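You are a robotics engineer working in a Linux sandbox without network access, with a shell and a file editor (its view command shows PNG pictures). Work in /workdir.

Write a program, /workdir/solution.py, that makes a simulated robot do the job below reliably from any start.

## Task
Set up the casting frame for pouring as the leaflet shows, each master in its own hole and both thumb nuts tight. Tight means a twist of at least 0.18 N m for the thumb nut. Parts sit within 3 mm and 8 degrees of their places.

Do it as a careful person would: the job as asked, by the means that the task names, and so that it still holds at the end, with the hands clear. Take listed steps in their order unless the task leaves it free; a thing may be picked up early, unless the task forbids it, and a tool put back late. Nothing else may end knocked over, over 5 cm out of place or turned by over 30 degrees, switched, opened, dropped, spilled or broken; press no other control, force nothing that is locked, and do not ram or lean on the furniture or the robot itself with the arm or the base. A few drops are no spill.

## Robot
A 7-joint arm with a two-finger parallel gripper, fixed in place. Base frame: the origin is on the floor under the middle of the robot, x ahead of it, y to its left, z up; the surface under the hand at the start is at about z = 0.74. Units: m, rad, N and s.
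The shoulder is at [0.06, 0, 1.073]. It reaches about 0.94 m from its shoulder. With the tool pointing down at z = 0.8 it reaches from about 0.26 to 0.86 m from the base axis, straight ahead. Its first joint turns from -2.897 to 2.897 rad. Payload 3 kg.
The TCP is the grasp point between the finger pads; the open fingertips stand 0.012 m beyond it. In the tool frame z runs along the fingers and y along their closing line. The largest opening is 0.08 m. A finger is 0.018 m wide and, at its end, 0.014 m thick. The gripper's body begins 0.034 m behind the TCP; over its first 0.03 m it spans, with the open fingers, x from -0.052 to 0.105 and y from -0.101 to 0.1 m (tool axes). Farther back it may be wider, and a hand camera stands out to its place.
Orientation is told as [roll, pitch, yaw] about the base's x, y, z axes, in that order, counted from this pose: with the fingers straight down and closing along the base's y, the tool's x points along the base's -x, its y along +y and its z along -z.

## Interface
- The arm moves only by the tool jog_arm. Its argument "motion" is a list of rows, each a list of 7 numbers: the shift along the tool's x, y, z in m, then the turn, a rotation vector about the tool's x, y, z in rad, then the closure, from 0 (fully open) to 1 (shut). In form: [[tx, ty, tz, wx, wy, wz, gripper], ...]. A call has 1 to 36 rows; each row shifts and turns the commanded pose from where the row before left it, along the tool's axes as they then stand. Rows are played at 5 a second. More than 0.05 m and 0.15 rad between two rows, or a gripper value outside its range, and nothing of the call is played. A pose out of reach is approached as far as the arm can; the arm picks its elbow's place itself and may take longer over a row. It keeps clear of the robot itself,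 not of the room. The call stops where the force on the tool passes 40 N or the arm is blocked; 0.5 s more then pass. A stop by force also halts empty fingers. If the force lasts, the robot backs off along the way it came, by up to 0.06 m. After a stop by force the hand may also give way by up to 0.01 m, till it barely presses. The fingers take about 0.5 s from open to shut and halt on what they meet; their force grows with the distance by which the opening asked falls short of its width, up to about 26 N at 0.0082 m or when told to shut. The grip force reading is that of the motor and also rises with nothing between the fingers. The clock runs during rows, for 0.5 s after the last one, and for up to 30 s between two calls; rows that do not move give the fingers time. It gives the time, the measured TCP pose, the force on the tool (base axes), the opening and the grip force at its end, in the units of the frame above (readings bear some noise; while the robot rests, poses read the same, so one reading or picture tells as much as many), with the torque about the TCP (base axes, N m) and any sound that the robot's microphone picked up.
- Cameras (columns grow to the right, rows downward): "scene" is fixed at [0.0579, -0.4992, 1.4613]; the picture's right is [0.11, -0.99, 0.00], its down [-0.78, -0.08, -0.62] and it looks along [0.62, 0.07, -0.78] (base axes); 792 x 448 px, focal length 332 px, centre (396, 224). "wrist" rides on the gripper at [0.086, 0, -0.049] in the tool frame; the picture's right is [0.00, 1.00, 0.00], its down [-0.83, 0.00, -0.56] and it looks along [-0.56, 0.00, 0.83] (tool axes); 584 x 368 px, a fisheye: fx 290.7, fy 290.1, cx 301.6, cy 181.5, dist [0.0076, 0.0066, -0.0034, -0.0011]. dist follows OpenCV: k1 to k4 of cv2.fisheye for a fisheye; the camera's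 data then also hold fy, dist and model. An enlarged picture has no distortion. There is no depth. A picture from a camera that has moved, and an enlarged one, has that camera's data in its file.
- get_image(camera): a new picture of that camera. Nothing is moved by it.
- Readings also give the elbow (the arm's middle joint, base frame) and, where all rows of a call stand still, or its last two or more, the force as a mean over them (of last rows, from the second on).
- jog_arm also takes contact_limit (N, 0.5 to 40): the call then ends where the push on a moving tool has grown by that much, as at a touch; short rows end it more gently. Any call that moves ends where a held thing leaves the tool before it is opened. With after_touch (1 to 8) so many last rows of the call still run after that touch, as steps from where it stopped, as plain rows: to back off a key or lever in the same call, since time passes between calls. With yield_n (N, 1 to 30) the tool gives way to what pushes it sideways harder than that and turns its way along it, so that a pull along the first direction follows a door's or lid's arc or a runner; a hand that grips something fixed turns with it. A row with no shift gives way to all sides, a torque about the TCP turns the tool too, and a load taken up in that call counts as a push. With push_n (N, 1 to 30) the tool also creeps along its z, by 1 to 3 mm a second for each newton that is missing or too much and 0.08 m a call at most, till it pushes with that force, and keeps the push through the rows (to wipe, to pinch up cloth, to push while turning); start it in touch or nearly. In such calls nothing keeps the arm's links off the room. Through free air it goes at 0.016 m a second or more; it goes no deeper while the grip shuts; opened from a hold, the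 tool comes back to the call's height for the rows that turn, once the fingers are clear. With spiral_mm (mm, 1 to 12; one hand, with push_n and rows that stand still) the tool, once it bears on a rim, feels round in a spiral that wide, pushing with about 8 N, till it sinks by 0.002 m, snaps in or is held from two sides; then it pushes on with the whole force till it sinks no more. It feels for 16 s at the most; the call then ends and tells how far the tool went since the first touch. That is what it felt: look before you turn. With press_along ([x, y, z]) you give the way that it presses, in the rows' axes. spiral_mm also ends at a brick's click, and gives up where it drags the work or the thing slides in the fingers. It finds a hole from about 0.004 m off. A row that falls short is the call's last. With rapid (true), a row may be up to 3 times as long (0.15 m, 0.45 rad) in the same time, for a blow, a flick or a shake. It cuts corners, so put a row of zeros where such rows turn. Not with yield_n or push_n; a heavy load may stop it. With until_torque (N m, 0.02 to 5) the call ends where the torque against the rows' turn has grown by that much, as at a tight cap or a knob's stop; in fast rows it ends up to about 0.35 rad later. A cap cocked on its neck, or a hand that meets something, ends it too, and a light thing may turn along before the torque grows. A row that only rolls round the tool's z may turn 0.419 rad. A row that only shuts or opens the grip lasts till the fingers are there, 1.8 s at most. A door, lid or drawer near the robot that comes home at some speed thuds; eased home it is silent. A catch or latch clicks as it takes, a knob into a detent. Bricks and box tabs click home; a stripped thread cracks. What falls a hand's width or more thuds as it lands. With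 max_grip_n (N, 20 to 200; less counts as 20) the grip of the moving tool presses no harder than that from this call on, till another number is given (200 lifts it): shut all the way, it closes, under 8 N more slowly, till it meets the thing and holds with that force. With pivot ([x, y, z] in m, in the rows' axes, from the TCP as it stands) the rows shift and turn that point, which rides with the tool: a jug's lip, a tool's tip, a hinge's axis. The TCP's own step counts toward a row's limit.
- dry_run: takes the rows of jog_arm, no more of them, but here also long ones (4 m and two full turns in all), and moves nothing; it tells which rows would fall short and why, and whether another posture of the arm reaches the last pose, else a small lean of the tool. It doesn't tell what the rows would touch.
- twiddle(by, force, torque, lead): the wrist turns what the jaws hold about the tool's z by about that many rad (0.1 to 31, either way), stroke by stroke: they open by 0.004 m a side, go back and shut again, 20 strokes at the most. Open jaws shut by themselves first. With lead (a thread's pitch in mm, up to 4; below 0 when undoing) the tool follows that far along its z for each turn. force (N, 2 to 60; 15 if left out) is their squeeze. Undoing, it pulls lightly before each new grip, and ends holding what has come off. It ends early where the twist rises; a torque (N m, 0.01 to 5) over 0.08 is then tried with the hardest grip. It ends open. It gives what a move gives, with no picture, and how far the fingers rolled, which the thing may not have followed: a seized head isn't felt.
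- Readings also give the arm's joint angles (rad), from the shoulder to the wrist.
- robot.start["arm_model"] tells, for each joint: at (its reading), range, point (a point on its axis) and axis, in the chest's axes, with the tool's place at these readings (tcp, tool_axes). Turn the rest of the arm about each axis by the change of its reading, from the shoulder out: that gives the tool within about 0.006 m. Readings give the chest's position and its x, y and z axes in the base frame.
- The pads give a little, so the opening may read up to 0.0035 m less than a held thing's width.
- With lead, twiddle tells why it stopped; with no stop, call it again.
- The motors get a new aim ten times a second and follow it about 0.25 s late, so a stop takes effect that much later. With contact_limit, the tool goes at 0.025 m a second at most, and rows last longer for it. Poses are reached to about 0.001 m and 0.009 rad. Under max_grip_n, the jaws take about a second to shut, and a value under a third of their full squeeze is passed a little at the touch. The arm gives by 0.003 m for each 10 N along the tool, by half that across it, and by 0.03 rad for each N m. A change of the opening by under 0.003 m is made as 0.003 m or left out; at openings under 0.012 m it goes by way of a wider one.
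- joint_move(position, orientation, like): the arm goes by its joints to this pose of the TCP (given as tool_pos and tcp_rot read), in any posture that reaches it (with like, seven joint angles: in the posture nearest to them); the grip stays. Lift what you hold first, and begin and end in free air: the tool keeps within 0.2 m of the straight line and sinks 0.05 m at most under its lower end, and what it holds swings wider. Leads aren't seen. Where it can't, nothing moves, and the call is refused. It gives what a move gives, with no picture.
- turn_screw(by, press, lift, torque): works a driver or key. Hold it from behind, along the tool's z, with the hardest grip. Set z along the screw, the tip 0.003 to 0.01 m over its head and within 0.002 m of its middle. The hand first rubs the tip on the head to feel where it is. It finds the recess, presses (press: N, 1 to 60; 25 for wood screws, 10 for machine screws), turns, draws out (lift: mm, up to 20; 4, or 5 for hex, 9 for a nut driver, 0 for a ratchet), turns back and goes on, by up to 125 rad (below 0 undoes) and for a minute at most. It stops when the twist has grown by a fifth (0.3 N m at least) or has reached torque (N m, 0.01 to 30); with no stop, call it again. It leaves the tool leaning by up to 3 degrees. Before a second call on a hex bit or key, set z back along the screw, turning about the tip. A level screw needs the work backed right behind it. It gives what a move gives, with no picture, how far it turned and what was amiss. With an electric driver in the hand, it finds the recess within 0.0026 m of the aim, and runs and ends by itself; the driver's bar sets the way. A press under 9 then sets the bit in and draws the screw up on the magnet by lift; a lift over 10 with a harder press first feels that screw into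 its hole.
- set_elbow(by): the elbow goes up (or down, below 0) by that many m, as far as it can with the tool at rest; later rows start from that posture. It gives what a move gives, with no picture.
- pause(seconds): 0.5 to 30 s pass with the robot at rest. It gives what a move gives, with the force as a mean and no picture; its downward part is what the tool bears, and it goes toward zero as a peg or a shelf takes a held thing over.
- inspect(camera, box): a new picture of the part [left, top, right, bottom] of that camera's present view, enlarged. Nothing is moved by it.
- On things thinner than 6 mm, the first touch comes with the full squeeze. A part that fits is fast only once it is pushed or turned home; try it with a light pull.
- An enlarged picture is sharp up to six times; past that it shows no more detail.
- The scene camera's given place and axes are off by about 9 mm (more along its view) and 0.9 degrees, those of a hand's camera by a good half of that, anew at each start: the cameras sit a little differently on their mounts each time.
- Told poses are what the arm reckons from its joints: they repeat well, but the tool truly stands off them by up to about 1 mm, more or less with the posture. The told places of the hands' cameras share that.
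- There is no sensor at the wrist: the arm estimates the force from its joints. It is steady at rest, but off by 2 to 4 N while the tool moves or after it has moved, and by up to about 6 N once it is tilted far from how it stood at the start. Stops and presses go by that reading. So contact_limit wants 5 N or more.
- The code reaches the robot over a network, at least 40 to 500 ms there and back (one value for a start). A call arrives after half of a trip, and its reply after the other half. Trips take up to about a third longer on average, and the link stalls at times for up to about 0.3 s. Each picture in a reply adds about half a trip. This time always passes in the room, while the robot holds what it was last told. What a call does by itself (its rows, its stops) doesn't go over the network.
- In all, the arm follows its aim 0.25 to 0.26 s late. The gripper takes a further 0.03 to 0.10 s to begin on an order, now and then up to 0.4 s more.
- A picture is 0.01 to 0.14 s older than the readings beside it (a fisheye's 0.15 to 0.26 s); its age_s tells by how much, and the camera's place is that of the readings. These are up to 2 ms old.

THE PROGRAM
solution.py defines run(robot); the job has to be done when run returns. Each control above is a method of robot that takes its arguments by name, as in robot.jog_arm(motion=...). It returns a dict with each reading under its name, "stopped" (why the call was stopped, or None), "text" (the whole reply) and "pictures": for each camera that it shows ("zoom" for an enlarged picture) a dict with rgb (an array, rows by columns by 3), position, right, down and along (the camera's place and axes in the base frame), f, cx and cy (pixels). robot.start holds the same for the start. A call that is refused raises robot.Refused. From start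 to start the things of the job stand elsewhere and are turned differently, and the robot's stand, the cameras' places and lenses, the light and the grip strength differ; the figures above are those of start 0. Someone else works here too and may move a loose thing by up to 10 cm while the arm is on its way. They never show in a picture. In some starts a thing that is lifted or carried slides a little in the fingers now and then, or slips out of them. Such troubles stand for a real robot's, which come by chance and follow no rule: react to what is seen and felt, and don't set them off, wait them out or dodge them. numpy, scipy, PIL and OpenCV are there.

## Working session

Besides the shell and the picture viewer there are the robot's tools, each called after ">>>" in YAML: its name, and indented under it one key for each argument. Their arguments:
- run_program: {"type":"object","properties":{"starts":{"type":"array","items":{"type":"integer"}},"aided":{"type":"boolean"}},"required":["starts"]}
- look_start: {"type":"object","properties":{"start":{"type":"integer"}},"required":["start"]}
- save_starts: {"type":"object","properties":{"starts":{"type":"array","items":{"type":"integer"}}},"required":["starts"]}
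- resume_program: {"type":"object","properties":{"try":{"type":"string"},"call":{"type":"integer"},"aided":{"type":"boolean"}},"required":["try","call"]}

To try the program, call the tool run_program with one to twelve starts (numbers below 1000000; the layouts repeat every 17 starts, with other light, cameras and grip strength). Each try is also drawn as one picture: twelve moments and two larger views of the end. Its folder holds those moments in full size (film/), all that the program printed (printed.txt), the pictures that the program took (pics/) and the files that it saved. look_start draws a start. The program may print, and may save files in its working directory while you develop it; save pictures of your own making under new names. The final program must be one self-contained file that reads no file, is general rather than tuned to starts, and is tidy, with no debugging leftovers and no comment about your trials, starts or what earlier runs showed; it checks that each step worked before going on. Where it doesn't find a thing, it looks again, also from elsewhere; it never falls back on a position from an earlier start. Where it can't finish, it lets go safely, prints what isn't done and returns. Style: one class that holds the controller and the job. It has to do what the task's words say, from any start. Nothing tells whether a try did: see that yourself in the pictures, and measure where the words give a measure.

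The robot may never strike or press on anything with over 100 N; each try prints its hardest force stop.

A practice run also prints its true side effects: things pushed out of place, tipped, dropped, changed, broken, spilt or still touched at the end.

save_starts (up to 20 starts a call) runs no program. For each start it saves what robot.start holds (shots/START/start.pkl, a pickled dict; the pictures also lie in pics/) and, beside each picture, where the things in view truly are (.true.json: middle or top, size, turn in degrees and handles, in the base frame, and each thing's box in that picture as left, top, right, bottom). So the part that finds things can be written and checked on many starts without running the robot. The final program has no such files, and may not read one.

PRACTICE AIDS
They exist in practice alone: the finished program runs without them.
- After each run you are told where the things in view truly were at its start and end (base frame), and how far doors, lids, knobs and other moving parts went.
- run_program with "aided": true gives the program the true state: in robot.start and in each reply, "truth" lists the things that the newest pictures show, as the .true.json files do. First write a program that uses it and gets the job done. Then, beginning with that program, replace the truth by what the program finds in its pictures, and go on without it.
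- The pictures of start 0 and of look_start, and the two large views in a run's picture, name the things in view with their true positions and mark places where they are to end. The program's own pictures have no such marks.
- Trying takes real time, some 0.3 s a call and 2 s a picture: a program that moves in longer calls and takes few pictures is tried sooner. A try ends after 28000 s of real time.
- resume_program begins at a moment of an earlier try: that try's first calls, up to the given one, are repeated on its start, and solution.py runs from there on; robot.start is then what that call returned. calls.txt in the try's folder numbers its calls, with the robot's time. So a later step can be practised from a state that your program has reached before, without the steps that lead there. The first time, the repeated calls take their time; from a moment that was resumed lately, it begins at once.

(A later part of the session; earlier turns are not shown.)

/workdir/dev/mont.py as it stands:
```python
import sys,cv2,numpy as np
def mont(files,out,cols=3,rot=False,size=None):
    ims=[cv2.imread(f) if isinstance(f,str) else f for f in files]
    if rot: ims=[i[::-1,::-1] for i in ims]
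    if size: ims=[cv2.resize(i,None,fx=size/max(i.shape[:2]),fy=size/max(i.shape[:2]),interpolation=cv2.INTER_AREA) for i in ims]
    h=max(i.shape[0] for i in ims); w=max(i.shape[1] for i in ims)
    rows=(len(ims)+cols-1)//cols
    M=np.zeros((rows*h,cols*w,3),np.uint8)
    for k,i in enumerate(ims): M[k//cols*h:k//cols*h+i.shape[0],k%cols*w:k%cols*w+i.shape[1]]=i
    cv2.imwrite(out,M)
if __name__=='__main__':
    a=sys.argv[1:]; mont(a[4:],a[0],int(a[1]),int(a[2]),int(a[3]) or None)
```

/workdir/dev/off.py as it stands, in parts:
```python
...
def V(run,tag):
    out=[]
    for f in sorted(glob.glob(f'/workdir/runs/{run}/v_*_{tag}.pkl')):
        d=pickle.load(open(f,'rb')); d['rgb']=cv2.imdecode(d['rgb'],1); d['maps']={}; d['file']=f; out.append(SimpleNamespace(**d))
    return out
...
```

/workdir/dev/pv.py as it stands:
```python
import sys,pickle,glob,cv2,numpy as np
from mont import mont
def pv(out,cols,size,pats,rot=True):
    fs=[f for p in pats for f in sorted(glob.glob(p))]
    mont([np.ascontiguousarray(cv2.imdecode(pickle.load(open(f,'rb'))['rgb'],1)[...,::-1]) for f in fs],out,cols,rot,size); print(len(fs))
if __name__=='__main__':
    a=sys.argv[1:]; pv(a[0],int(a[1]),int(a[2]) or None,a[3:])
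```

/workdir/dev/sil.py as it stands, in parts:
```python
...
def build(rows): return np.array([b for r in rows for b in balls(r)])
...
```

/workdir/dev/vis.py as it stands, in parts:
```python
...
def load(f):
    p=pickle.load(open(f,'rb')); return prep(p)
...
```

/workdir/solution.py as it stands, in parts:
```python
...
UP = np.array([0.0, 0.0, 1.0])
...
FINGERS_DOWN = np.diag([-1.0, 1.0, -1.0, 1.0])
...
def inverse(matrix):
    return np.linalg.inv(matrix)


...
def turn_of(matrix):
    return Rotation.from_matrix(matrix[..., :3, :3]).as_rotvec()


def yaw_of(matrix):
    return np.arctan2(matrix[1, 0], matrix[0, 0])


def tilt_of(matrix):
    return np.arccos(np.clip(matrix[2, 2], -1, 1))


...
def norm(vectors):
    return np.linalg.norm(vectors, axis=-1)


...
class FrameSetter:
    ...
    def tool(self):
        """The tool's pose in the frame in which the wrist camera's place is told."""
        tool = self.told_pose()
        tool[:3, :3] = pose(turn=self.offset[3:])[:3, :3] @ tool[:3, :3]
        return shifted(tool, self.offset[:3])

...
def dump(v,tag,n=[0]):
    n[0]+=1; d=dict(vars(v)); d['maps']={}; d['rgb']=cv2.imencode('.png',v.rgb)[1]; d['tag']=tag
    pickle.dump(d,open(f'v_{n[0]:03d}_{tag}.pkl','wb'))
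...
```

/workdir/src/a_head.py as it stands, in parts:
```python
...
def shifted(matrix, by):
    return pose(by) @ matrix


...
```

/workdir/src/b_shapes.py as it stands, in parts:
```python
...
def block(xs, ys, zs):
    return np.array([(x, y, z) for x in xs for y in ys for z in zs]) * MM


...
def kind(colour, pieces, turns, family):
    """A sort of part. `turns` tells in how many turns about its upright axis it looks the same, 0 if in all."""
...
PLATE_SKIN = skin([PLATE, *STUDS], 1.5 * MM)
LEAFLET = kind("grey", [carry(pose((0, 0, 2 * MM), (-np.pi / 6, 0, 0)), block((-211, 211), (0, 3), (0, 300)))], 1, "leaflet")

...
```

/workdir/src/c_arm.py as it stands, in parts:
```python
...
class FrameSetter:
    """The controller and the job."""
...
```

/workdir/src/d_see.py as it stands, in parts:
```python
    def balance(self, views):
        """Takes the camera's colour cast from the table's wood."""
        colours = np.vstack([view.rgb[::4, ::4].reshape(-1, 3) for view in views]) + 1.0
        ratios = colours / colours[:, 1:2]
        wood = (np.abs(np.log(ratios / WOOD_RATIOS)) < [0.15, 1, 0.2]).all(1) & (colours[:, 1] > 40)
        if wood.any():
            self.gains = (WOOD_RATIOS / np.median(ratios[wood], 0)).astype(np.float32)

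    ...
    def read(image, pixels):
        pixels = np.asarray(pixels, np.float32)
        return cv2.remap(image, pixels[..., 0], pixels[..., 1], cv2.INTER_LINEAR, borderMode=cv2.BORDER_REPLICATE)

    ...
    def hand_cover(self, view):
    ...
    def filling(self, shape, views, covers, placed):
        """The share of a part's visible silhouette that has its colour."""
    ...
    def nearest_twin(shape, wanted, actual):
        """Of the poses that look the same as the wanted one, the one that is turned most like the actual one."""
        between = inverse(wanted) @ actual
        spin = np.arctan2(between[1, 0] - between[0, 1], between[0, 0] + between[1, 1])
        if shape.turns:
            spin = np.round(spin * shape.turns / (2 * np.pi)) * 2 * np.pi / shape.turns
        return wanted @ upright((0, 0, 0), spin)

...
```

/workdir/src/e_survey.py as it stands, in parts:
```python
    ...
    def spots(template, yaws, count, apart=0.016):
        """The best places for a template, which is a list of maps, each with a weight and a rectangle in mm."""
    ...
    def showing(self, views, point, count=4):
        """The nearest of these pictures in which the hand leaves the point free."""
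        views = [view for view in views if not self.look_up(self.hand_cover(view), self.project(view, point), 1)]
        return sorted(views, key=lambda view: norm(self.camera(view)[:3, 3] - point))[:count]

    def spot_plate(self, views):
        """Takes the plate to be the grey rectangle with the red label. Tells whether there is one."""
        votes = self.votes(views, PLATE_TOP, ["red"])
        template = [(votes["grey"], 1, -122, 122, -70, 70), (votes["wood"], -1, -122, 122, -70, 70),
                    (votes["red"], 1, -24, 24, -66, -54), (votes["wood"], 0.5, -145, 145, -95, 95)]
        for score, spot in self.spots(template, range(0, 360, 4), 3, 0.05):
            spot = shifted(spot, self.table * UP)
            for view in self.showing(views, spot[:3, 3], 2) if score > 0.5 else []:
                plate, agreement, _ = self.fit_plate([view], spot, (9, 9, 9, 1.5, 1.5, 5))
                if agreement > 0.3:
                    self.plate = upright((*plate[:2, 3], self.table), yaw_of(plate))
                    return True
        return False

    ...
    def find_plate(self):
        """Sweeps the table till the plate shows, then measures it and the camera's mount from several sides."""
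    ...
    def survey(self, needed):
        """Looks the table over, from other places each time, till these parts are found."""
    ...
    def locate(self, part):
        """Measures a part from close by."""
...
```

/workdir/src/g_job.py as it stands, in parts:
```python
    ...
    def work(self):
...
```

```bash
        fit_for_place = np.array([self.suits_place(shape, grasp) for grasp in grasps])
        pairing = self.best_pairing(grasps, np.where(fit_for_place, costs, np.inf), twins, self.relief(place[:3, 3], part))
        if pairing:
            return *pairing, True
        for attitude in (np.eye(4), part.pose) if shape.family != "wall" else ():
            for poses, relief in self.parking_poses(part, attitude):
                if tilt_of(poses[0]) > 0.5:
                    poses = poses[poses[:, :2, 2] @ heading(polar(poses[0, :3, 3])[0])[:2] < 0]
                pairing = self.best_pairing(grasps, costs, poses, relief) if len(poses) else None
                if pairing:
                    return *pairing, False
        raise Setback(f"there is no way to grasp the {part.name}")

    @staticmethod
    def suits_place(shape, grasp):
        if shape.family == "bar":
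            return abs(grasp.tool[0, 3]) < 50 * MM and abs(grasp.tool[2, 1]) < 0.01
        return grasp.tool[2, 2] < (-0.99 if shape.family == "nut" else -0.8)
E
cat > src/g_job.py <<'E'

    # ---- Handling

    def move(self, path, **options):
        """A jog that must not be stopped."""
        stopped = self.jog(path, **options)
        self.check_hold()
        if stopped:
            raise Setback(f"the arm was stopped: {stopped}")

    def check_hold(self):
        if self.held is not None:
            part, part.pose = self.held, self.tool() @ self.in_hand
            if self.reading["width"] < 2.5 * MM:
                self.held = None
                raise Setback(f"the {part.name} slipped out of the fingers")

    def cruising_height(self):
        """The TCP's height at which the hand and its load pass over the studs."""
        hanging = 30 * MM if self.held is None else norm(carry(self.in_hand, self.held.kind.corners)[:, 2:]).max()
        return self.table + STUD_TOP + 25 * MM + max(hanging, 30 * MM)

    def travel(self, goal):
        """Goes up, round the base and down to a pose in free air."""
        start, end = to_course(self.tool()), to_course(goal)
        courses = [start, start.copy(), end.copy(), end]
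        for course in courses[1:3]:
            course[2] = max(course[2], self.cruising_height())
        if abs(end[0] - start[0]) > 0.12 or abs(end[5] - start[5]) > 0.3:
            courses[2:2] = [np.minimum(course, [9, 0.72, 9, 9, 9, 9]) for course in courses[1:3]]
        path = []
        for a, b in zip(courses, courses[1:]):
            length = abs(b[0] - a[0]) * max(a[1], b[1]) + norm((b - a)[1:3])
            count = int(np.ceil(max(length, (abs(b[5] - a[5] + b[0] - a[0]) + norm((b - a)[3:5])) / 3.2) / 0.04))
            path += [from_course(a + (b - a) * (index + 1) / count) for index in range(count)]
        self.move(path, rest=2)
        for remedy in "jog", "joints", "jog":
            miss = inverse(goal) @ self.tool()
            if norm(miss[:3, 3]) < 4 * MM and norm(turn_of(miss)) < 0.03:
                break
            if remedy == "jog":
                self.move([goal], step=0.02, rest=2)
            else:
                self.change_posture(goal)
        if abs(self.reading["joint angles"][2]) > 0.45:
            self.reading = self.robot.set_elbow(by=0.1)

    def change_posture(self, goal):
        """Reaches a pose by the joints, high over the table, in the usual posture."""
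        high = shifted(goal, max(0, self.cruising_height() + 0.05 - goal[2, 3]) * UP)
        self.jog([shifted(self.tool(), max(0, high[2, 3] - self.tool()[2, 3]) * UP)])
        try:
            self.reading = self.robot.joint_move(
                position=high[:3, 3].tolist(), like=self.postures([high])[0][0].tolist(),
                orientation=Rotation.from_matrix((high @ FINGERS_DOWN)[:3, :3]).as_euler("xyz").tolist())
        except self.robot.Refused:
            raise Setback("a pose is out of the arm's reach") from None

    def lower(self, goal, limit=8):
        """Comes straight down to a pose, mending its line on the way. Tells whether it touched something."""
        for height, step in (25 * MM, 10 * MM), (7 * MM, 4 * MM), (2 * MM, 2 * MM), (0, 2 * MM):
            above = self.tool()[2, 3] - goal[2, 3]
            if above > height + MM or height == 0:
                path = [shifted(goal, max(height, above - 3 * MM) * UP), shifted(goal, height * UP)]
                stopped = self.jog(path, step=step, contact_limit=limit)
                self.check_hold()
                if stopped:
                    return True
        return False

    def rise(self, by):
        self.move([shifted(self.tool(), by * UP)], step=0.012)

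    def pick(self, part, grasp):
        """Checks from just above that the part is still there, grips it and lifts it."""
        shape, tool = part.kind, part.pose @ grasp.tool
        relief = self.relief(tool[:3, 3])
        openings = grasp.width + np.array([22, 16, 12, 8]) * MM
        costs = self.hindrance(np.array([tool] * len(openings)), openings, relief)
        self.set_opening(openings[costs.argmin() if np.isfinite(costs).any() else -1])
        top = carry(part.pose, shape.corners)[:, 2].max()
        self.travel(shifted(tool, (top + 45 * MM - tool[2, 3]) * UP))
        point = carry(part.pose, shape.middle)
        view = self.snap(point, shape.radius + 15 * MM)
        placed, score = self.fit(shape, [view], [self.cover(view, point, part)], part.pose, (0.7, 0.7, 0.1, 0.1, 0.1, 0.5), coarse=(3,))
        if score < 0.3:
            raise Setback(f"the {part.name} has been moved")
        if self.lower(placed @ grasp.tool):
            raise Setback(f"the hand met something on its way to the {part.name}")
        self.set_opening(0, max_grip_n=GRIP)
        self.jog([], rest=2)
        if abs(self.reading["width"] + MM - grasp.width) > 4 * MM:
            self.set_opening(max(self.reading["width"], grasp.width) + RELEASE)
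            raise Setback(f"the fingers missed the {part.name}")
        self.held, self.in_hand = part, self.settled(shape, inverse(self.tool()) @ placed, grasp)
        self.move([shifted(self.tool(), 16 * MM * UP)], step=4 * MM, contact_limit=25)

    @staticmethod
    def settled(shape, in_hand, grasp):
        """A part's pose in the hand once the pads have centred it and squared its flat faces."""
        if shape.family in ("wall", "bar"):
            across = in_hand[:3, 1] * np.sign(in_hand[1, 1])
            in_hand = pose(turn=np.cross(across, [0, 1, 0])) @ in_hand
            return shifted(in_hand, [0, -in_hand[1, 3], 0])
        return shifted(in_hand, [0, -carry(in_hand, grasp.tool[:3, 3])[1], 0])

    def measure_held(self):
        """Measures how the part sits in the fingers. Returns the picture."""
        shape = self.held.kind
        small = shape.family in ("master", "nut")
        view = self.snap(carry(self.tool() @ self.in_hand, shape.middle), shape.radius + 12 * MM) if small else self.snap()
        cover, believed = [self.hand_cover(view)], view.tool @ self.in_hand
        firm, loose = ((1, 0.5, 0.25, 2, 3, 3), (6, 1, 9, 4, 15, 8)) if small else ((0.3, 0.1, 0.2, 0.1, 0.5, 0.15), (6, 0.1, 6, 0.1, 6, 0.15))
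        placed, score = self.fit(shape, [view], cover, believed, firm, view.tool, coarse=(2.5,))
        for drop in (0, 6 * MM) if score < 0.9 else ():
            slid, better = self.fit(shape, [view], cover, shifted(believed, -drop * UP), loose, view.tool)
            if better > score + 0.08:
                placed, score = slid, better - 0.06
        if small and score < 0.35:
            raise Setback(f"the {self.held.name} does not sit in the fingers as it should")
        self.in_hand, self.held.pose = inverse(view.tool) @ placed, placed
        return view

    def release(self):
        self.held.pose, self.held = self.tool() @ self.in_hand, None
        self.set_opening(self.reading["width"] + RELEASE + MM)
        self.jog([], rest=1)
        self.rise(self.cruising_height() - self.tool()[2, 3])

    def holding_pose(self, goal):
        """The tool's pose for the held part at a goal."""
        shape = self.held.kind
        return (goal if shape.turns else self.nearest_twin(shape, goal, self.tool() @ self.in_hand)) @ inverse(self.in_hand)

    def set_down(self, goal):
        """Puts the held part on the table."""
        self.travel(shifted(goal @ inverse(self.in_hand), 30 * MM * UP))
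        self.measure_held()
        tool = goal @ inverse(self.in_hand)
        if not self.lower(shifted(tool, 2 * MM * UP)):
            self.jog([shifted(tool, -4 * MM * UP)], step=0.7 * MM, contact_limit=5)
        self.release()

    def insert(self, goal):
        """Lines the held part up with the plate by sight and lowers it home, trying a little aside where it is stopped."""
        part, place = self.held, inverse(self.plate) @ goal
        entry, slack, push = INSERTIONS.get(part.name, INSERTIONS["master"])
        self.travel(shifted(goal @ inverse(self.in_hand), (max(entry, 40 * MM) + 25 * MM) * UP))
        self.measure_held()
        if not self.track_plate([self.snap(self.plate[:3, 3], 0.2)]):
            raise Setback("the plate is not where it was")
        if not np.isfinite(self.effort(self.holding_pose(self.plate @ place)[None], np.array([self.reading["width"] + 4 * MM]),
                                       self.relief(goal[:3, 3]))[0]):
            raise Setback(f"the hand has no room with the {part.name} as it is held")
        for aside in ASIDE:
            if self.lower(shifted(self.holding_pose(self.plate @ place), (entry + 5 * MM) * UP)):
                self.rise(8 * MM)
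            self.measure_held()
            self.track_plate([self.snap(self.plate[:3, 3], 0.2)])
            tool = shifted(self.holding_pose(self.plate @ place), self.plate[:3, :2] @ aside)
            if not self.lower(shifted(tool, (entry + MM) * UP), push):
                self.jog([shifted(tool, -3 * MM * UP)], step=1.2 * MM, contact_limit=push)
                self.check_hold()
            if part.pose[2, 3] - (self.plate @ place)[2, 3] < slack:
                return
            self.rise((self.plate @ place)[2, 3] + entry + 9 * MM - part.pose[2, 3])
        raise Setback(f"the {part.name} does not go home")

    def tighten(self, part):
        """Runs the held nut down its stud till it is tight."""
        self.held = None
        for _ in range(8):
            self.reading = self.robot.twiddle(by=31, force=15, torque=TIGHT, lead=1.25)
            if self.reading["stopped"]:
                break
        self.closure = 1 - 0.046 / 0.08
        part.pose = shifted(self.plate @ part.place, (self.tool() @ self.in_hand)[2, 3] * UP - (self.plate @ part.place)[2, 3] * UP)
        part.tight = "twist" in (self.reading["stopped"] or "")
        self.set_opening(0.046)
        self.rise(self.cruising_height() - self.tool()[2, 3])

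    # ---- The job

    def is_home(self, part):
        place = self.nearest_twin(part.kind, self.plate @ part.place, part.pose)
        miss = inverse(place) @ part.pose
        return norm(carry(miss, part.kind.middle) - part.kind.middle) < 2.2 * MM and norm(turn_of(miss)) < np.radians(6)

    def recover(self, needed):
        """Gets the hand clear and empty, and looks the table over."""
        self.jog([shifted(self.tool(), max(0, self.cruising_height() - self.tool()[2, 3]) * UP)], step=0.012)
        self.check_hold()
        part = self.held
        if part is not None:
            grasp = SimpleNamespace(tool=inverse(self.in_hand), width=self.reading["width"])
            for poses, relief in self.parking_poses(part, np.eye(4)):
                pairing = self.best_pairing([grasp], np.zeros(1), poses, relief)
                if pairing:
                    self.set_down(pairing[1])
                    break
        self.set_opening(0.08)
        self.survey(needed)

    def fit_part(self, part):
        """Brings one part to its place, and sees that it is there."""
        upset = False
        for _ in range(10):
            try:
                if upset or part.pose is None:
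                    self.recover([part])
                    upset = False
                if part.pose is None:
                    break
                self.locate(part)
                part.done = self.is_home(part)
                if part.done:
                    return
                grasp, goal, direct = self.plan(part)
                self.pick(part, grasp)
                if not direct:
                    self.set_down(goal)
                    continue
                self.insert(goal)
                if part.kind.family == "nut":
                    self.tighten(part)
                else:
                    self.release()
            except Setback as setback:
                print(f"Trying again: {setback}.")
                upset = True
        raise Unfinished(f"the {part.name} could not be put in its place")

    def work(self):
        try:
            self.find_plate()
            self.survey(self.parts)
            for part in self.parts:
                self.fit_part(part)
            print("The casting frame is set up.")
        except Unfinished as reason:
            print(f"Not done: {reason}.")


def run(robot):
    FrameSetter(robot).work()
E
python3 - <<'E'
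p='/workdir/src/a_head.py'; s=open(p).read()
s=s.replace("from types import SimpleNamespace\n","from itertools import product\nfrom types import SimpleNamespace\n")
open(p,'w').write(s)
p='/workdir/src/b_shapes.py'; s=open(p).read()
s+='''
SURVEY_RINGS = (0.46, 0.3), (0.69, 0.05)
PITCHES = 0, -12, 12, -24, 24, -35, 35, -45, 45, -57, 57, -70, 70, -90, 90, -115, 115, -135, 135
GRIP, RELEASE, TIGHT = 26, 7 * MM, 0.35

# How far over its seat a part first meets the frame, how far over it it may be let go, and the push (N) it may get.
INSERTIONS = {"master": (6 * MM, 2.5 * MM, 7), "long wall": (8 * MM, 3 * MM, 10), "short wall": (72 * MM, 3 * MM, 10),
              "clamp bar": (27 * MM, 4 * MM, 10), "thumb nut": (15 * MM, 11 * MM, 6)}
ASIDE = np.array([(0, 0), (0, 0), (0.7, 0), (-0.7, 0), (0, 0.7), (0, -0.7), (1, 1), (-1, -1), (1, -1), (-1, 1)]) * MM
'''
open(p,'w').write(s)
p='/workdir/src/c_arm.py'; s=open(p).read()
s=s.replace('''class Unfinished(Exception):
    pass
''','''class Setback(Exception):
    """A move or a check went wrong, and the part has to be taken up anew."""


class Unfinished(Exception):
    """The job can't go on."""
''')
s=s.replace('''        self.plate = self.leaflet = None
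        self.parts = [SimpleNamespace(name=name, kind=KINDS[name], pose=None, place=None) for name, *_ in STEPS]
''','''        self.plate = self.leaflet = self.bare = self.raised = None
        self.parts = [SimpleNamespace(name=name, kind=KINDS[name], pose=None, done=False, tight=False,
                                      place=upright(np.array(at) * MM, np.radians(turn))) for name, *at, turn in STEPS]
        self.held = self.in_hand = None
        self.known_grasps = {}
''')
open(p,'w').write(s)
E
cd dev && cat > t13.py <<'E'
from off import *
def report(s):
    for p in s.parts:
        if p.pose is None: print('  MISSING',p.name); continue
        c=p.kind.corners; mid=carry(p.pose,(c.max(0)+c.min(0))/2)
        t=min([t for t in s.truth if kindname(t)==p.name],key=lambda t:norm(mid-t['centre']))
        print(f'  {p.name:11s}',(mid-t['centre'])*1e3,'dyaw %.0f'%np.degrees(wrap(yaw_of(p.pose)-np.radians(t['yaw']))),'tilt %.1f'%np.degrees(tilt_of(p.pose)))
if __name__=='__main__':
  for run in sys.argv[1:]:
    s=S(run); vs=V(run,'survey'); t0=time.time()
    for i in range(5): print(i,s.spot_plate(vs[i:i+1]),None if s.plate is None else (s.plate[:3,3]*1e3,np.degrees(yaw_of(s.plate))),round(time.time()-t0,1))
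    s=cal(run); t0=time.time(); s.spot_parts(vs+V(run,'leafletfull')); print('t',time.time()-t0,'leaflet',None if s.leaflet is None else (s.leaflet[:3,3]*1e3,np.degrees(yaw_of(s.leaflet)))); report(s)
E
python3 t13.py 011_start24 011_start36
```

```text
0 False None 2.5
1 True (array([ 657.91, -211.24,  740.  ]), np.float64(-93.64514943234184)) 5.2
2 True (array([ 655.69, -209.76,  740.  ]), np.float64(-93.64309915781769)) 7.8
3 True (array([ 654.64, -208.34,  740.  ]), np.float64(-94.31939518443872)) 10.4
4 True (array([ 173.94, -542.74,  740.  ]), np.float64(90.61056789043933)) 12.9
t 20.7112820148468 leaflet (array([ 867.96, -252.22,  739.49]), np.float64(-93.62855719353102))
  cone        [ 0.08 -0.57  1.05] dyaw -131 tilt 7.4
  mushroom    [-1.07 -6.97 -3.17] dyaw -65 tilt 102.3
  penguin     [ 0.22 -0.79 -0.36] dyaw -2 tilt 0.0
  pawn        [-0.68 -0.4  -0.2 ] dyaw 170 tilt 0.0
  MISSING cone
  rabbit      [11.63 -3.97 -8.12] dyaw -104 tilt 77.3
  owl         [-0.21 -1.17 -0.91] dyaw -0 tilt 0.0
  cat         [ 0.17 -1.19 -0.76] dyaw 2 tilt 0.0
  long wall   [ 0.22 -0.5  -0.28] dyaw 180 tilt 1.8
  long wall   [-0.56 -0.57  2.07] dyaw 180 tilt 1.8
  short wall  [-0.41 -1.6   0.09] dyaw 180 tilt 0.6
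  short wall  [-0.32 -1.5   0.81] dyaw 180 tilt 0.4
  clamp bar   [ 1.36 -2.18 -1.61] dyaw -180 tilt 5.8
  thumb nut   [-0.38 -0.65  0.2 ] dyaw 168 tilt 4.3
  MISSING thumb nut
0 False None 2.5
1 True (array([ 758.78, -121.88,  740.  ]), np.float64(0.08496411803953227)) 5.1
2 True (array([ 761.29, -123.39,  740.  ]), np.float64(-0.006367507596317938)) 7.7
3 True (array([ 761.74, -124.73,  740.  ]), np.float64(-0.6593164361944581)) 10.3
4 True (array([ 223.1, -535.4,  740. ]), np.float64(89.60707242846412)) 12.9
t 24.406705141067505 leaflet (array([903.61,  14.99, 739.68]), np.float64(-89.9379287750661))
  cone        [-0.51  0.66  1.11] dyaw 137 tilt 6.1
  mushroom    [ 0.43 -3.59 -4.37] dyaw 5 tilt 1.1
  penguin     [ 0.41 -0.24 -0.16] dyaw 0 tilt 0.0
  pawn        [ 0.42 -0.4  -0.01] dyaw -121 tilt 0.0
  MISSING cone
  rabbit      [0.52 1.57 7.34] dyaw 166 tilt 17.2
  owl         [-0.07  0.23 -0.73] dyaw 1 tilt 0.0
  cat         [-0.77  0.36 -0.98] dyaw -2 tilt 4.5
  long wall   [ 4.74  0.51 -3.9 ] dyaw 178 tilt 2.1
  long wall   [ 1.46 -1.44 -0.61] dyaw 179 tilt 1.6
  short wall  [ 1.72 -0.26 -1.94] dyaw 180 tilt 0.1
  short wall  [ 1.42 -0.82 -0.98] dyaw 180 tilt 1.5
  clamp bar   [-1.12 -1.95 -0.74] dyaw -179 tilt 5.4
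  thumb nut   [ 0.72  0.23 -0.65] dyaw 127 tilt 5.4
  MISSING thumb nut
```

```bash
cd /workdir && python3 - <<'E'
p='src/e_survey.py'; s=open(p).read()
s=s.replace("                if agreement > 0.3:\n                    self.plate = upright","                if agreement > 0.3 and self.filling(LABEL, [view], [self.hand_cover(view)], plate) > 0.3:\n                    self.plate = upright")
open(p,'w').write(s)
p='src/b_shapes.py'; s=open(p).read()
s=s.replace("LEAFLET = kind(",'LABEL = kind("red", [block((-24, 24), (-66, -54), (15.8, 16))], 1, "label")\nLEAFLET = kind(')
open(p,'w').write(s)
E
cat > dev/harness.py <<'E'


import pickle, time, sys, traceback, functools
LOG = open('log.txt', 'w'); DEPTH = [0]; COUNT = [0]; T0 = time.time()
np.set_printoptions(precision=1, suppress=True, linewidth=200)
def ps(T): return 'None' if T is None else '[%.1f %.1f %.1f y%.1f t%.1f]' % (*(T[:3, 3] * 1e3), np.degrees(yaw_of(T)), np.degrees(tilt_of(T)))
def log(s, *a): print('%6.1f #%d' % (s.reading.get('time_s', 0), s.robot.n), ' ' * DEPTH[0], *a, file=LOG, flush=True)
def state(s): return dict(mount=s.mount, gains=s.gains, table=s.table, plate=s.plate, leaflet=s.leaflet, offset=s.offset.copy(), closure=s.closure, in_hand=s.in_hand,
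    held=None if s.held is None else [p is s.held for p in s.parts].index(True), parts=[{k: v for k, v in vars(p).items() if k != 'kind'} for p in s.parts], n=s.robot.n)
class Proxy:
    def __init__(self, r): self.r = r; self.n = 0; self.start = r.start; self.Refused = r.Refused; self.truth = {}
    def __getattr__(self, k):
        def f(**kw):
            self.n += 1; out = getattr(self.r, k)(**kw); self.truth = out.get('truth', self.truth)
            if out.get('stopped') or k in ('twiddle', 'set_elbow', 'joint_move') or out.get('sound') or 'sound' in out.get('text', ''):
                print('%6.1f #%d' % (out.get('time_s', 0), self.n), '      !', k, out.get('stopped'), [l for l in out['text'].split('\n') if l.split(':')[0] in ('sound', 'sounds', 'fingers rolled', 'force', 'tool_pos', 'wrist_torque', 'width') or (k in ('set_elbow', 'joint_move') and 'joint' in l)], file=LOG, flush=True)
            return out
        return f
class Dev(FrameSetter):
    def snap(self, *a):
        v = super().snap(*a); COUNT[0] += 1; f = sys._getframe(1); tag = f.f_code.co_name
        while tag in ('look_from', 'close_ups', 'wrapped', '<listcomp>'): f = f.f_back; tag = f.f_code.co_name
        d = dict(vars(v)); d['maps'] = {}; d['rgb'] = cv2.imencode('.png', v.rgb)[1]; d['state'] = state(self); d['truth'] = self.robot.truth
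        pickle.dump(d, open(f'v_{COUNT[0]:03d}_{tag.replace("_", "")}.pkl', 'wb')); v.id = COUNT[0]; return v
def wrap_method(name, show):
    base = getattr(FrameSetter, name)
    def wrapped(s, *a, **k):
        if name in ('fit_part', 'recover', 'plan'): pickle.dump({**state(s), 'bare': s.bare, 'raised': s.raised}, open(f'state_{s.robot.n:04d}_{name}.pkl', 'wb'))
        if name == 'fit_part': log(s, '=====', a[0].name, [p is a[0] for p in s.parts].index(True), 'real %.0f' % (time.time() - T0))
        try: r = base(s, *a, **k)
        except Setback as e:
            if not getattr(e, 'seen', 0): log(s, 'SETBACK in', name, e); e.seen = 1
            raise
        t = show(s, r, *a, **k)
        if t is not None: log(s, name, t)
        return r
    setattr(Dev, name, wrapped)
def rel(s, p):
    if p.pose is None: return 'None'
    return ps(inverse(s.nearest_twin(p.kind, s.plate @ p.place, p.pose)) @ p.pose)
def grasp_text(g): return 'at %s pitch %.0f w %.1f' % (g.tool[:3, 3] * 1e3, np.degrees(np.arccos(-g.tool[2, 2])), g.width * 1e3)
def hand_text(s): return '%s %s' % (s.in_hand[:3, 3] * 1e3, np.degrees(turn_of(FINGERS_DOWN @ s.in_hand)))
caller = lambda: sys._getframe(3).f_code.co_name
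SHOW = dict(
    fit_part=lambda s, r, p: rel(s, p), recover=lambda s, r, *a: '',
    calibrate=lambda s, r, v: '%s n%d mount %s %s plate %s' % (r, len(v), s.mount[:3, 3] * 1e3, turn_of(s.mount) * 1e3, ps(s.plate)),
    spot_parts=lambda s, r, v: 'leaflet %s missing %s' % (ps(s.leaflet), [p.name for p in s.parts if p.pose is None]),
    fit_anew=lambda s, r, sh, v, *a: None if caller() == 'spot_parts' else 'v%d %s %.2f' % (v[0].id, ps(r[0]), r[1]),
    fit=lambda s, r, sh, v, c, st, *a, **k: 'v%d %.2f moved %s' % (v[0].id, r[1], ps(inverse(st) @ r[0])) if caller() in ('pick', 'measure_held') else None,
    fit_plate=lambda s, r, v, st, *a: 'v%d %.2f moved %s' % (v[0].id, r[1], ps(inverse(st) @ r[0])) if caller() == 'track_plate' else None,
    is_home=lambda s, r, p: '%s %s' % (r, rel(s, p)) if norm((s.plate @ p.place - p.pose)[:3, 3]) < .05 else None,
    plan=lambda s, r, p: '%s goal %s direct %s' % (grasp_text(r[0]), ps(r[1]), r[2]),
    pick=lambda s, r, p, g: 'width %.1f force %s %s' % (s.reading['width'] * 1e3, s.reading['force'], hand_text(s)),
    measure_held=lambda s, r: hand_text(s),
    lower=lambda s, r, g, *a: '%s miss %s mrad %s' % (r, (s.tool() - g)[:3, 3] * 1e3, turn_of(s.tool() @ inverse(g)) * 1e3),
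    insert=lambda s, r, g: rel(s, s.held), set_down=lambda s, r, g: '', tighten=lambda s, r, p: rel(s, p), change_posture=lambda s, r, g: '',
    travel=lambda s, r, g: None if norm((s.tool() - g)[:3, 3]) < .003 else 'miss %s %s' % ((s.tool() - g)[:3, 3] * 1e3, s.reading['joint angles']),
    rise=lambda s, r, b: None if s.held is None else '%.1f' % (b * 1e3))
for name, show in SHOW.items():
    if hasattr(FrameSetter, name): wrap_method(name, show)
def restore(s, d):
    for k, v in d.items():
        if k not in ('parts', 'held', 'n'): setattr(s, k, v)
    for p, q in zip(s.parts, d['parts']): vars(p).update(q)
    s.held = None if d['held'] is None else s.parts[d['held']]
def run(robot):
    pickle.dump(dict(robot.start), open('start.pkl', 'wb'))
    s = Dev(Proxy(robot))
    try: main(s)
    except Exception: traceback.print_exc(file=LOG); LOG.flush(); raise
    pickle.dump({**state(s), 'bare': s.bare, 'raised': s.raised}, open('state_end.pkl', 'wb')); log(s, 'END real %.0f' % (time.time() - T0))
def main(s): s.work()
E
cat > build.sh <<'E'
#!/bin/sh
# ./build.sh final | dev [extra.py]
cd /workdir
if [ "$1" = final ]; then cat src/*.py > solution.py; else cat src/*.py dev/harness.py $2 > solution.py; fi
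python3 -m py_compile solution.py && wc -l solution.py
E
chmod +x build.sh
cat > dev/m_survey.py <<'E'
def main(s):
    s.find_plate(); s.survey([])
    for p in s.parts:
        if p.pose is not None and p.name in ('long wall','clamp bar','short wall'):
            try: s.locate(p)
            except Setback: pass
E
./build.sh dev dev/m_survey.py
```

```text
1420 solution.py
```

>>> run_program:
  starts: [1,2,4,7,8,16]

```text
start 1: the program crashed; ended at 194 s after 78 calls; force stops 0; side effects: none; picture: runs/012_start1/film.png
truly, at the start (base frame, m): casting plate middle [0.633, -0.095, 0.794], turned -99.0 degrees; locating cone middle [0.805, -0.371, 0.754], turned 82.0 degrees; owl master middle [0.424, -0.35, 0.77], turned -140.0 degrees; cat master middle [0.779, -0.215, 0.768], turned -67.0 degrees; rabbit master middle [0.502, -0.34, 0.767], turned 150.0 degrees; penguin master middle [0.806, -0.48, 0.767], turned -4.0 degrees; mushroom master middle [0.672, -0.432, 0.759], turned 54.0 degrees; pawn master middle [0.76, -0.052, 0.769], turned 38.0 degrees; locating cone middle [0.517, -0.26, 0.754], turned 29.0 degrees; long wall middle [0.678, 0.182, 0.782], turned -84.0 degrees; short wall middle [0.583, 0.173, 0.782], turned -84.0 degrees; long wall middle [0.726, 0.187, 0.782], turned -84.0 degrees; short wall middle [0.631, 0.177, 0.782], turned -84.0 degrees; clamp bar middle [0.717, -0.371, 0.746], turned -94.0 degrees; thumb nut middle [0.477, -0.083, 0.747], turned 176.0 degrees; thumb nut middle [0.454, 0.018, 0.747], turned -88.0 degrees
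truly, at the end (base frame, m): casting plate middle [0.633, -0.095, 0.794], turned -99.0 degrees; locating cone middle [0.805, -0.371, 0.754], turned 82.0 degrees; owl master middle [0.424, -0.35, 0.77], turned -140.0 degrees; cat master middle [0.779, -0.215, 0.768], turned -67.0 degrees; rabbit master middle [0.502, -0.34, 0.767], turned 150.0 degrees; penguin master middle [0.806, -0.48, 0.767], turned -4.0 degrees; mushroom master middle [0.672, -0.432, 0.759], turned 54.0 degrees; pawn master middle [0.76, -0.052, 0.769], turned 38.0 degrees; locating cone middle [0.517, -0.26, 0.754], turned 29.0 degrees; long wall middle [0.678, 0.182, 0.782], turned -84.0 degrees; short wall middle [0.583, 0.173, 0.782], turned -84.0 degrees; long wall middle [0.726, 0.187, 0.782], turned -84.0 degrees; short wall middle [0.631, 0.177, 0.782], turned -84.0 degrees; clamp bar middle [0.717, -0.371, 0.746], turned -94.0 degrees; thumb nut middle [0.477, -0.083, 0.747], turned 176.0 degrees; thumb nut middle [0.454, 0.018, 0.747], turned -88.0 degrees
Traceback (most recent call last):
  File "solution.py", line 1411, in run
    try: main(s)
         ~~~~^^^
  File "solution.py", line 1416, in main
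    s.find_plate(); s.survey([])
    ~~~~~~~~~~~~^^
  File "solution.py", line 863, in find_plate
    raise Unfinished("the plate was not found")
<run_path>.Unfinished: the plate was not found

start 2: the program crashed; ended at 115 s after 43 calls; force stops 0; side effects: none; picture: runs/012_start2/film.png
truly, at the start (base frame, m): casting plate middle [0.754, -0.118, 0.794], turned 0.0 degrees; locating cone middle [0.464, -0.407, 0.754], turned -129.0 degrees; owl master middle [0.513, -0.228, 0.77], turned 154.0 degrees; cat master middle [0.583, -0.457, 0.768], turned -13.0 degrees; rabbit master middle [0.764, -0.38, 0.767], turned 102.0 degrees; penguin master middle [0.49, -0.044, 0.767], turned -159.0 degrees; mushroom master middle [0.677, -0.465, 0.765], turned -29.0 degrees; pawn master middle [0.557, -0.1, 0.769], turned 117.0 degrees; locating cone middle [0.868, -0.228, 0.754], turned -2.0 degrees; long wall middle [0.691, 0.286, 0.782], turned -85.0 degrees; short wall middle [0.595, 0.278, 0.782], turned -85.0 degrees; long wall middle [0.739, 0.289, 0.782], turned -85.0 degrees; short wall middle [0.643, 0.282, 0.782], turned -85.0 degrees; clamp bar middle [0.802, -0.42, 0.746], turned -98.0 degrees; thumb nut middle [0.767, -0.003, 0.747], turned -49.0 degrees; thumb nut middle [0.574, 0.028, 0.747], turned -119.0 degrees
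truly, at the end (base frame, m): casting plate middle [0.754, -0.118, 0.794], turned 0.0 degrees; locating cone middle [0.464, -0.407, 0.754], turned -129.0 degrees; owl master middle [0.513, -0.228, 0.77], turned 154.0 degrees; cat master middle [0.583, -0.457, 0.768], turned -13.0 degrees; rabbit master middle [0.764, -0.38, 0.767], turned 102.0 degrees; penguin master middle [0.49, -0.044, 0.767], turned -159.0 degrees; mushroom master middle [0.677, -0.465, 0.765], turned -29.0 degrees; pawn master middle [0.557, -0.1, 0.769], turned 117.0 degrees; locating cone middle [0.868, -0.228, 0.754], turned -2.0 degrees; long wall middle [0.691, 0.286, 0.782], turned -85.0 degrees; short wall middle [0.595, 0.278, 0.782], turned -85.0 degrees; long wall middle [0.739, 0.289, 0.782], turned -85.0 degrees; short wall middle [0.643, 0.282, 0.782], turned -85.0 degrees; clamp bar middle [0.802, -0.42, 0.746], turned -98.0 degrees; thumb nut middle [0.767, -0.003, 0.747], turned -49.0 degrees; thumb nut middle [0.574, 0.028, 0.747], turned -119.0 degrees
Traceback (most recent call last):
  File "solution.py", line 1411, in run
    try: main(s)
         ~~~~^^^
  File "solution.py", line 1416, in main
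    s.find_plate(); s.survey([])
    ~~~~~~~~~~~~^^
  File "solution.py", line 863, in find_plate
    raise Unfinished("the plate was not found")
<run_path>.Unfinished: the plate was not found

start 4: the program crashed; ended at 94 s after 36 calls; force stops 0; side effects: none; picture: runs/012_start4/film.png
truly, at the start (base frame, m): casting plate middle [0.703, 0.005, 0.794], turned 91.0 degrees; locating cone middle [0.513, 0.01, 0.754], turned -103.0 degrees; owl master middle [0.725, -0.317, 0.77], turned -79.0 degrees; cat master middle [0.844, -0.442, 0.768], turned -147.0 degrees; rabbit master middle [0.845, -0.093, 0.767], turned 64.0 degrees; penguin master middle [0.548, -0.329, 0.767], turned 179.0 degrees; mushroom master middle [0.841, -0.385, 0.765], turned 111.0 degrees; pawn master middle [0.566, -0.187, 0.769], turned -65.0 degrees; locating cone middle [0.715, -0.165, 0.754], turned -148.0 degrees; long wall middle [0.614, 0.26, 0.782], turned -98.0 degrees; short wall middle [0.519, 0.274, 0.782], turned -98.0 degrees; long wall middle [0.662, 0.254, 0.782], turned -98.0 degrees; short wall middle [0.567, 0.267, 0.782], turned -98.0 degrees; clamp bar middle [0.802, -0.289, 0.746], turned 67.0 degrees; thumb nut middle [0.563, -0.113, 0.747], turned 20.0 degrees; thumb nut middle [0.814, -0.031, 0.747], turned -32.0 degrees
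truly, at the end (base frame, m): casting plate middle [0.703, 0.005, 0.794], turned 91.0 degrees; locating cone middle [0.513, 0.01, 0.754], turned -103.0 degrees; owl master middle [0.725, -0.317, 0.77], turned -79.0 degrees; cat master middle [0.844, -0.442, 0.768], turned -147.0 degrees; rabbit master middle [0.845, -0.093, 0.767], turned 64.0 degrees; penguin master middle [0.548, -0.329, 0.767], turned 179.0 degrees; mushroom master middle [0.841, -0.385, 0.765], turned 111.0 degrees; pawn master middle [0.566, -0.187, 0.769], turned -65.0 degrees; locating cone middle [0.715, -0.165, 0.754], turned -148.0 degrees; long wall middle [0.614, 0.26, 0.782], turned -98.0 degrees; short wall middle [0.519, 0.274, 0.782], turned -98.0 degrees; long wall middle [0.662, 0.254, 0.782], turned -98.0 degrees; short wall middle [0.567, 0.267, 0.782], turned -98.0 degrees; clamp bar middle [0.802, -0.289, 0.746], turned 67.0 degrees; thumb nut middle [0.563, -0.113, 0.747], turned 20.0 degrees; thumb nut middle [0.814, -0.031, 0.747], turned -32.0 degrees
Traceback (most recent call last):
  File "solution.py", line 1411, in run
    try: main(s)
         ~~~~^^^
  File "solution.py", line 1416, in main
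    s.find_plate(); s.survey([])
    ~~~~~~~~~~~~^^
  File "solution.py", line 863, in find_plate
    raise Unfinished("the plate was not found")
<run_path>.Unfinished: the plate was not found

start 7: the program crashed; ended at 92 s after 32 calls; force stops 0; side effects: none; picture: runs/012_start7/film.png
truly, at the start (base frame, m): casting plate middle [0.656, -0.209, 0.794], turned -94.0 degrees; locating cone middle [0.449, -0.32, 0.754], turned 143.0 degrees; owl master middle [0.437, -0.471, 0.77], turned -94.0 degrees; cat master middle [0.468, -0.193, 0.768], turned -139.0 degrees; rabbit master middle [0.808, -0.281, 0.767], turned -177.0 degrees; penguin master middle [0.721, -0.37, 0.767], turned -4.0 degrees; mushroom master middle [0.668, -0.599, 0.752], turned -73.0 degrees; pawn master middle [0.799, -0.13, 0.769], turned -44.0 degrees; locating cone middle [0.805, -0.383, 0.754], turned 156.0 degrees; long wall middle [0.689, 0.101, 0.782], turned -125.0 degrees; short wall middle [0.61, 0.157, 0.782], turned -125.0 degrees; long wall middle [0.728, 0.073, 0.782], turned -125.0 degrees; short wall middle [0.649, 0.129, 0.782], turned -125.0 degrees; clamp bar middle [0.734, -0.531, 0.746], turned -105.0 degrees; thumb nut middle [0.803, -0.214, 0.747], turned 35.0 degrees; thumb nut middle [0.532, -0.242, 0.747], turned -161.0 degrees
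truly, at the end (base frame, m): casting plate middle [0.656, -0.209, 0.794], turned -94.0 degrees; locating cone middle [0.449, -0.32, 0.754], turned 143.0 degrees; owl master middle [0.437, -0.471, 0.77], turned -94.0 degrees; cat master middle [0.468, -0.193, 0.768], turned -139.0 degrees; rabbit master middle [0.808, -0.281, 0.767], turned -177.0 degrees; penguin master middle [0.721, -0.37, 0.767], turned -4.0 degrees; mushroom master middle [0.668, -0.599, 0.752], turned -73.0 degrees; pawn master middle [0.799, -0.13, 0.769], turned -44.0 degrees; locating cone middle [0.805, -0.383, 0.754], turned 156.0 degrees; long wall middle [0.689, 0.101, 0.782], turned -125.0 degrees; short wall middle [0.61, 0.157, 0.782], turned -125.0 degrees; long wall middle [0.728, 0.073, 0.782], turned -125.0 degrees; short wall middle [0.649, 0.129, 0.782], turned -125.0 degrees; clamp bar middle [0.734, -0.531, 0.746], turned -105.0 degrees; thumb nut middle [0.803, -0.214, 0.747], turned 35.0 degrees; thumb nut middle [0.532, -0.242, 0.747], turned -161.0 degrees
Traceback (most recent call last):
  File "solution.py", line 1411, in run
    try: main(s)
         ~~~~^^^
  File "solution.py", line 1416, in main
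    s.find_plate(); s.survey([])
    ~~~~~~~~~~~~^^
  File "solution.py", line 863, in find_plate
    raise Unfinished("the plate was not found")
<run_path>.Unfinished: the plate was not found

start 8: the program crashed; ended at 99 s after 36 calls; force stops 0; side effects: none; picture: runs/012_start8/film.png
truly, at the start (base frame, m): casting plate middle [0.532, 0.5, 0.794], turned -42.0 degrees; locating cone middle [0.73, 0.479, 0.754], turned 5.0 degrees; owl master middle [0.913, 0.214, 0.77], turned -169.0 degrees; cat master middle [0.483, 0.373, 0.768], turned 2.0 degrees; rabbit master middle [0.598, 0.212, 0.749], turned -4.0 degrees; penguin master middle [0.443, 0.214, 0.767], turned 160.0 degrees; mushroom master middle [0.508, 0.123, 0.765], turned -82.0 degrees; pawn master middle [0.439, 0.328, 0.769], turned 47.0 degrees; locating cone middle [0.615, 0.065, 0.754], turned 122.0 degrees; long wall middle [0.283, 0.628, 0.782], turned -77.0 degrees; short wall middle [0.19, 0.606, 0.782], turned -77.0 degrees; long wall middle [0.33, 0.639, 0.782], turned -77.0 degrees; short wall middle [0.236, 0.617, 0.782], turned -77.0 degrees; clamp bar middle [0.761, 0.357, 0.746], turned -56.0 degrees; thumb nut middle [0.665, 0.555, 0.747], turned -135.0 degrees; thumb nut middle [0.338, 0.422, 0.747], turned 28.0 degrees
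truly, at the end (base frame, m): casting plate middle [0.532, 0.5, 0.794], turned -42.0 degrees; locating cone middle [0.73, 0.479, 0.754], turned 5.0 degrees; owl master middle [0.913, 0.214, 0.77], turned -169.0 degrees; cat master middle [0.483, 0.373, 0.768], turned 2.0 degrees; rabbit master middle [0.598, 0.212, 0.749], turned -4.0 degrees; penguin master middle [0.443, 0.214, 0.767], turned 160.0 degrees; mushroom master middle [0.508, 0.123, 0.765], turned -82.0 degrees; pawn master middle [0.439, 0.328, 0.769], turned 47.0 degrees; locating cone middle [0.615, 0.065, 0.754], turned 122.0 degrees; long wall middle [0.283, 0.628, 0.782], turned -77.0 degrees; short wall middle [0.19, 0.606, 0.782], turned -77.0 degrees; long wall middle [0.33, 0.639, 0.782], turned -77.0 degrees; short wall middle [0.236, 0.617, 0.782], turned -77.0 degrees; clamp bar middle [0.761, 0.357, 0.746], turned -56.0 degrees; thumb nut middle [0.665, 0.555, 0.747], turned -135.0 degrees; thumb nut middle [0.338, 0.422, 0.747], turned 28.0 degrees
Traceback (most recent call last):
  File "solution.py", line 1411, in run
    try: main(s)
         ~~~~^^^
  File "solution.py", line 1416, in main
    s.find_plate(); s.survey([])
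    ~~~~~~~~~~~~^^
  File "solution.py", line 863, in find_plate
    raise Unfinished("the plate was not found")
<run_path>.Unfinished: the plate was not found

start 16: the program crashed; ended at 95 s after 34 calls; force stops 0; side effects: none; picture: runs/012_start16/film.png
truly, at the start (base frame, m): casting plate middle [0.464, 0.54, 0.794], turned -38.0 degrees; locating cone middle [0.493, 0.298, 0.754], turned -111.0 degrees; owl master middle [0.546, 0.14, 0.77], turned -53.0 degrees; cat master middle [0.762, 0.389, 0.768], turned 173.0 degrees; rabbit master middle [0.605, 0.406, 0.767], turned -172.0 degrees; penguin master middle [0.767, 0.502, 0.767], turned 142.0 degrees; mushroom master middle [0.702, 0.129, 0.765], turned 176.0 degrees; pawn master middle [0.54, 0.622, 0.769], turned -134.0 degrees; locating cone middle [0.387, 0.333, 0.754], turned -28.0 degrees; long wall middle [0.242, 0.717, 0.782], turned -39.0 degrees; short wall middle [0.181, 0.643, 0.782], turned -39.0 degrees; long wall middle [0.273, 0.755, 0.782], turned -39.0 degrees; short wall middle [0.212, 0.68, 0.782], turned -39.0 degrees; clamp bar middle [0.735, 0.347, 0.746], turned -45.0 degrees; thumb nut middle [0.304, 0.42, 0.747], turned 161.0 degrees; thumb nut middle [0.408, 0.226, 0.747], turned 17.0 degrees
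truly, at the end (base frame, m): casting plate middle [0.464, 0.54, 0.794], turned -38.0 degrees; locating cone middle [0.493, 0.298, 0.754], turned -111.0 degrees; owl master middle [0.546, 0.14, 0.77], turned -53.0 degrees; cat master middle [0.762, 0.389, 0.768], turned 173.0 degrees; rabbit master middle [0.605, 0.406, 0.767], turned -172.0 degrees; penguin master middle [0.767, 0.502, 0.767], turned 142.0 degrees; mushroom master middle [0.702, 0.129, 0.765], turned 176.0 degrees; pawn master middle [0.54, 0.622, 0.769], turned -134.0 degrees; locating cone middle [0.387, 0.333, 0.754], turned -28.0 degrees; long wall middle [0.242, 0.717, 0.782], turned -39.0 degrees; short wall middle [0.181, 0.643, 0.782], turned -39.0 degrees; long wall middle [0.273, 0.755, 0.782], turned -39.0 degrees; short wall middle [0.212, 0.68, 0.782], turned -39.0 degrees; clamp bar middle [0.735, 0.347, 0.746], turned -45.0 degrees; thumb nut middle [0.304, 0.42, 0.747], turned 161.0 degrees; thumb nut middle [0.408, 0.226, 0.747], turned 17.0 degrees
Traceback (most recent call last):
  File "solution.py", line 1411, in run
    try: main(s)
         ~~~~^^^
  File "solution.py", line 1416, in main
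    s.find_plate(); s.survey([])
    ~~~~~~~~~~~~^^
  File "solution.py", line 863, in find_plate
    raise Unfinished("the plate was not found")
<run_path>.Unfinished: the plate was not found
```

```bash
cd /workdir/dev && cat ../runs/012_start1/log.txt | head -20; ls ../runs/012_start7 | tr '\n' ' '; cat > t14.py <<'E'
from off import *
for run in sys.argv[1:]:
    class R: start=pickle.load(open(f'/workdir/runs/{run}/start.pkl','rb'))
    s=FrameSetter(R); views=V(run,'findplate')[:2]; s.balance(views); print(run,s.gains)
    votes = s.votes(views, PLATE_TOP, ["red"])
    template = [(votes["grey"], 1, -122, 122, -70, 70), (votes["wood"], -1, -122, 122, -70, 70),(votes["red"], 1, -24, 24, -66, -54), (votes["wood"], 0.5, -145, 145, -95, 95)]
    for score, spot in s.spots(template, range(0, 360, 4), 2, 0.05):
        spot = shifted(spot, s.table * UP); print(score,spot[:3,3],np.degrees(yaw_of(spot)))
        for view in s.showing(views, spot[:3, 3], 2):
            plate, agreement, _ = s.fit_plate([view], spot, (9, 9, 9, 1.5, 1.5, 5)); print('   ',agreement,s.filling(LABEL, [view], [s.hand_cover(view)], plate))
E
python3 t14.py 012_start7 012_start1 012_start2;  python3 pv.py ../m.png 3 0 '../runs/012_start7/v_00[1-6]*.pkl'
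```

```text
  15.9 #6       ! set_elbow None ['tool_pos: [0.6522, -0.4126, 0.9368]', 'force: [-1.5, -0.1, -2.7]', 'wrist_torque: [0.16, -0.14, 0.04]', 'width: 0.0799', 'joint angles: [-0.466, 0.695, -0.234, 1.417, 0.346, 1.08, 1.346]']
  31.8 #15  calibrate False n5 mount [0. 0. 0.] [0. 0. 0.] plate [630.0 -444.7 740.0 y64.1 t0.0]
  40.4 #17       ! set_elbow None ['tool_pos: [0.4414, 0.2602, 0.9783]', 'force: [0.7, 0.9, -2.1]', 'wrist_torque: [0.2, 0.09, -0.12]', 'width: 0.0799', 'joint angles: [-0.017, 0.037, 0.62, 2.241, -0.024, 1.171, 0.023]']
  44.7 #20       ! set_elbow None ['tool_pos: [0.6299, 0.3907, 0.979]', 'force: [0.5, 1.2, -2.1]', 'wrist_torque: [-0.05, 0.11, -0.18]', 'width: 0.0799', 'joint angles: [0.278, 0.592, 0.408, 1.501, -0.236, 1.152, 0.129]']
  79.8 #35  calibrate False n5 mount [0. 0. 0.] [0. 0. 0.] plate [672.1 -386.6 740.0 y0.0 t0.0]
 122.0 #53  calibrate False n5 mount [0. 0. 0.] [0. 0. 0.] plate [632.8 -411.6 740.0 y43.3 t0.0]
 134.2 #57       ! set_elbow None ['tool_pos: [0.2691, 0.4106, 0.98]', 'force: [0.4, 1.9, -2.9]', 'wrist_torque: [-0.2, 0.13, -0.01]', 'width: 0.0799', 'joint angles: [0.176, 0.049, 0.927, 2.238, -0.031, 1.182, 0.023]']
 166.9 #70  calibrate False n5 mount [0. 0. 0.] [0. 0. 0.] plate [677.0 -383.1 740.0 y1.0 t0.0]
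 179.7 #73       ! set_elbow None ['tool_pos: [0.046, 0.4591, 0.9805]', 'force: [-0.7, 1.5, -2.6]', 'wrist_torque: [0.14, 0.04, -0.06]', 'width: 0.0799', 'joint angles: [0.461, 0.052, 1.148, 2.244, -0.051, 1.178, 0.038]']
 193.2 #77       ! set_elbow None ['tool_pos: [0.0449, -0.4584, 0.9785]', 'force: [1.3, 2.4, -1.4]', 'wrist_torque: [-0.09, 0.22, -0.12]', 'width: 0.0799', 'joint angles: [-1.04, 0.028, -0.564, 2.248, 0.01, 1.175, -0.009]']
Traceback (most recent call last):
  File "solution.py", line 1411, in run
    try: main(s)
         ~~~~^^^
  File "solution.py", line 1416, in main
    s.find_plate(); s.survey([])
    ~~~~~~~~~~~~^^
  File "solution.py", line 863, in find_plate
    raise Unfinished("the plate was not found")
<run_path>.Unfinished: the plate was not found
calls.txt film film.png log.txt pics printed.txt solution.py start.pkl v_001_findplate.pkl v_002_findplate.pkl v_003_findplate.pkl v_004_findplate.pkl v_005_findplate.pkl v_006_findplate.pkl v_007_findplate.pkl v_008_findplate.pkl v_009_findplate.pkl v_010_findplate.pkl v_011_findplate.pkl v_012_findplate.pkl v_013_findplate.pkl v_014_findplate.pkl 012_start7 [0.97 1.   1.  ]
0.7798558473587036 [ 0.65 -0.2   0.74] -96.00000000000001
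    0.6839870259772799 0.0
    0.7874970577119788 0.07213114754098361
0.5503423810005188 [ 0.93 -0.17  0.74] 84.0
    0.47692947338048214 0.0
012_start1 [1.03 1.   0.97]
0.8628619909286499 [ 0.64 -0.1   0.74] -100.0
    0.6935177292825239 0.0
    0.7710350082144847 0.13151927437641722
0.7671507596969604 [ 0.62 -0.42  0.74] 68.00000000000001
    0.5291696830713006 0.4423076923076923
012_start2 [0.98 1.   1.01]
0.8860633969306946 [ 0.75 -0.12  0.74] 0.0
    0.7503045010323667 0.11594202898550725
    0.8040777208991007 0.0
0.6596647500991821 [ 0.94 -0.1   0.74] 8.0
    0.451969660876237 0.0
6
```

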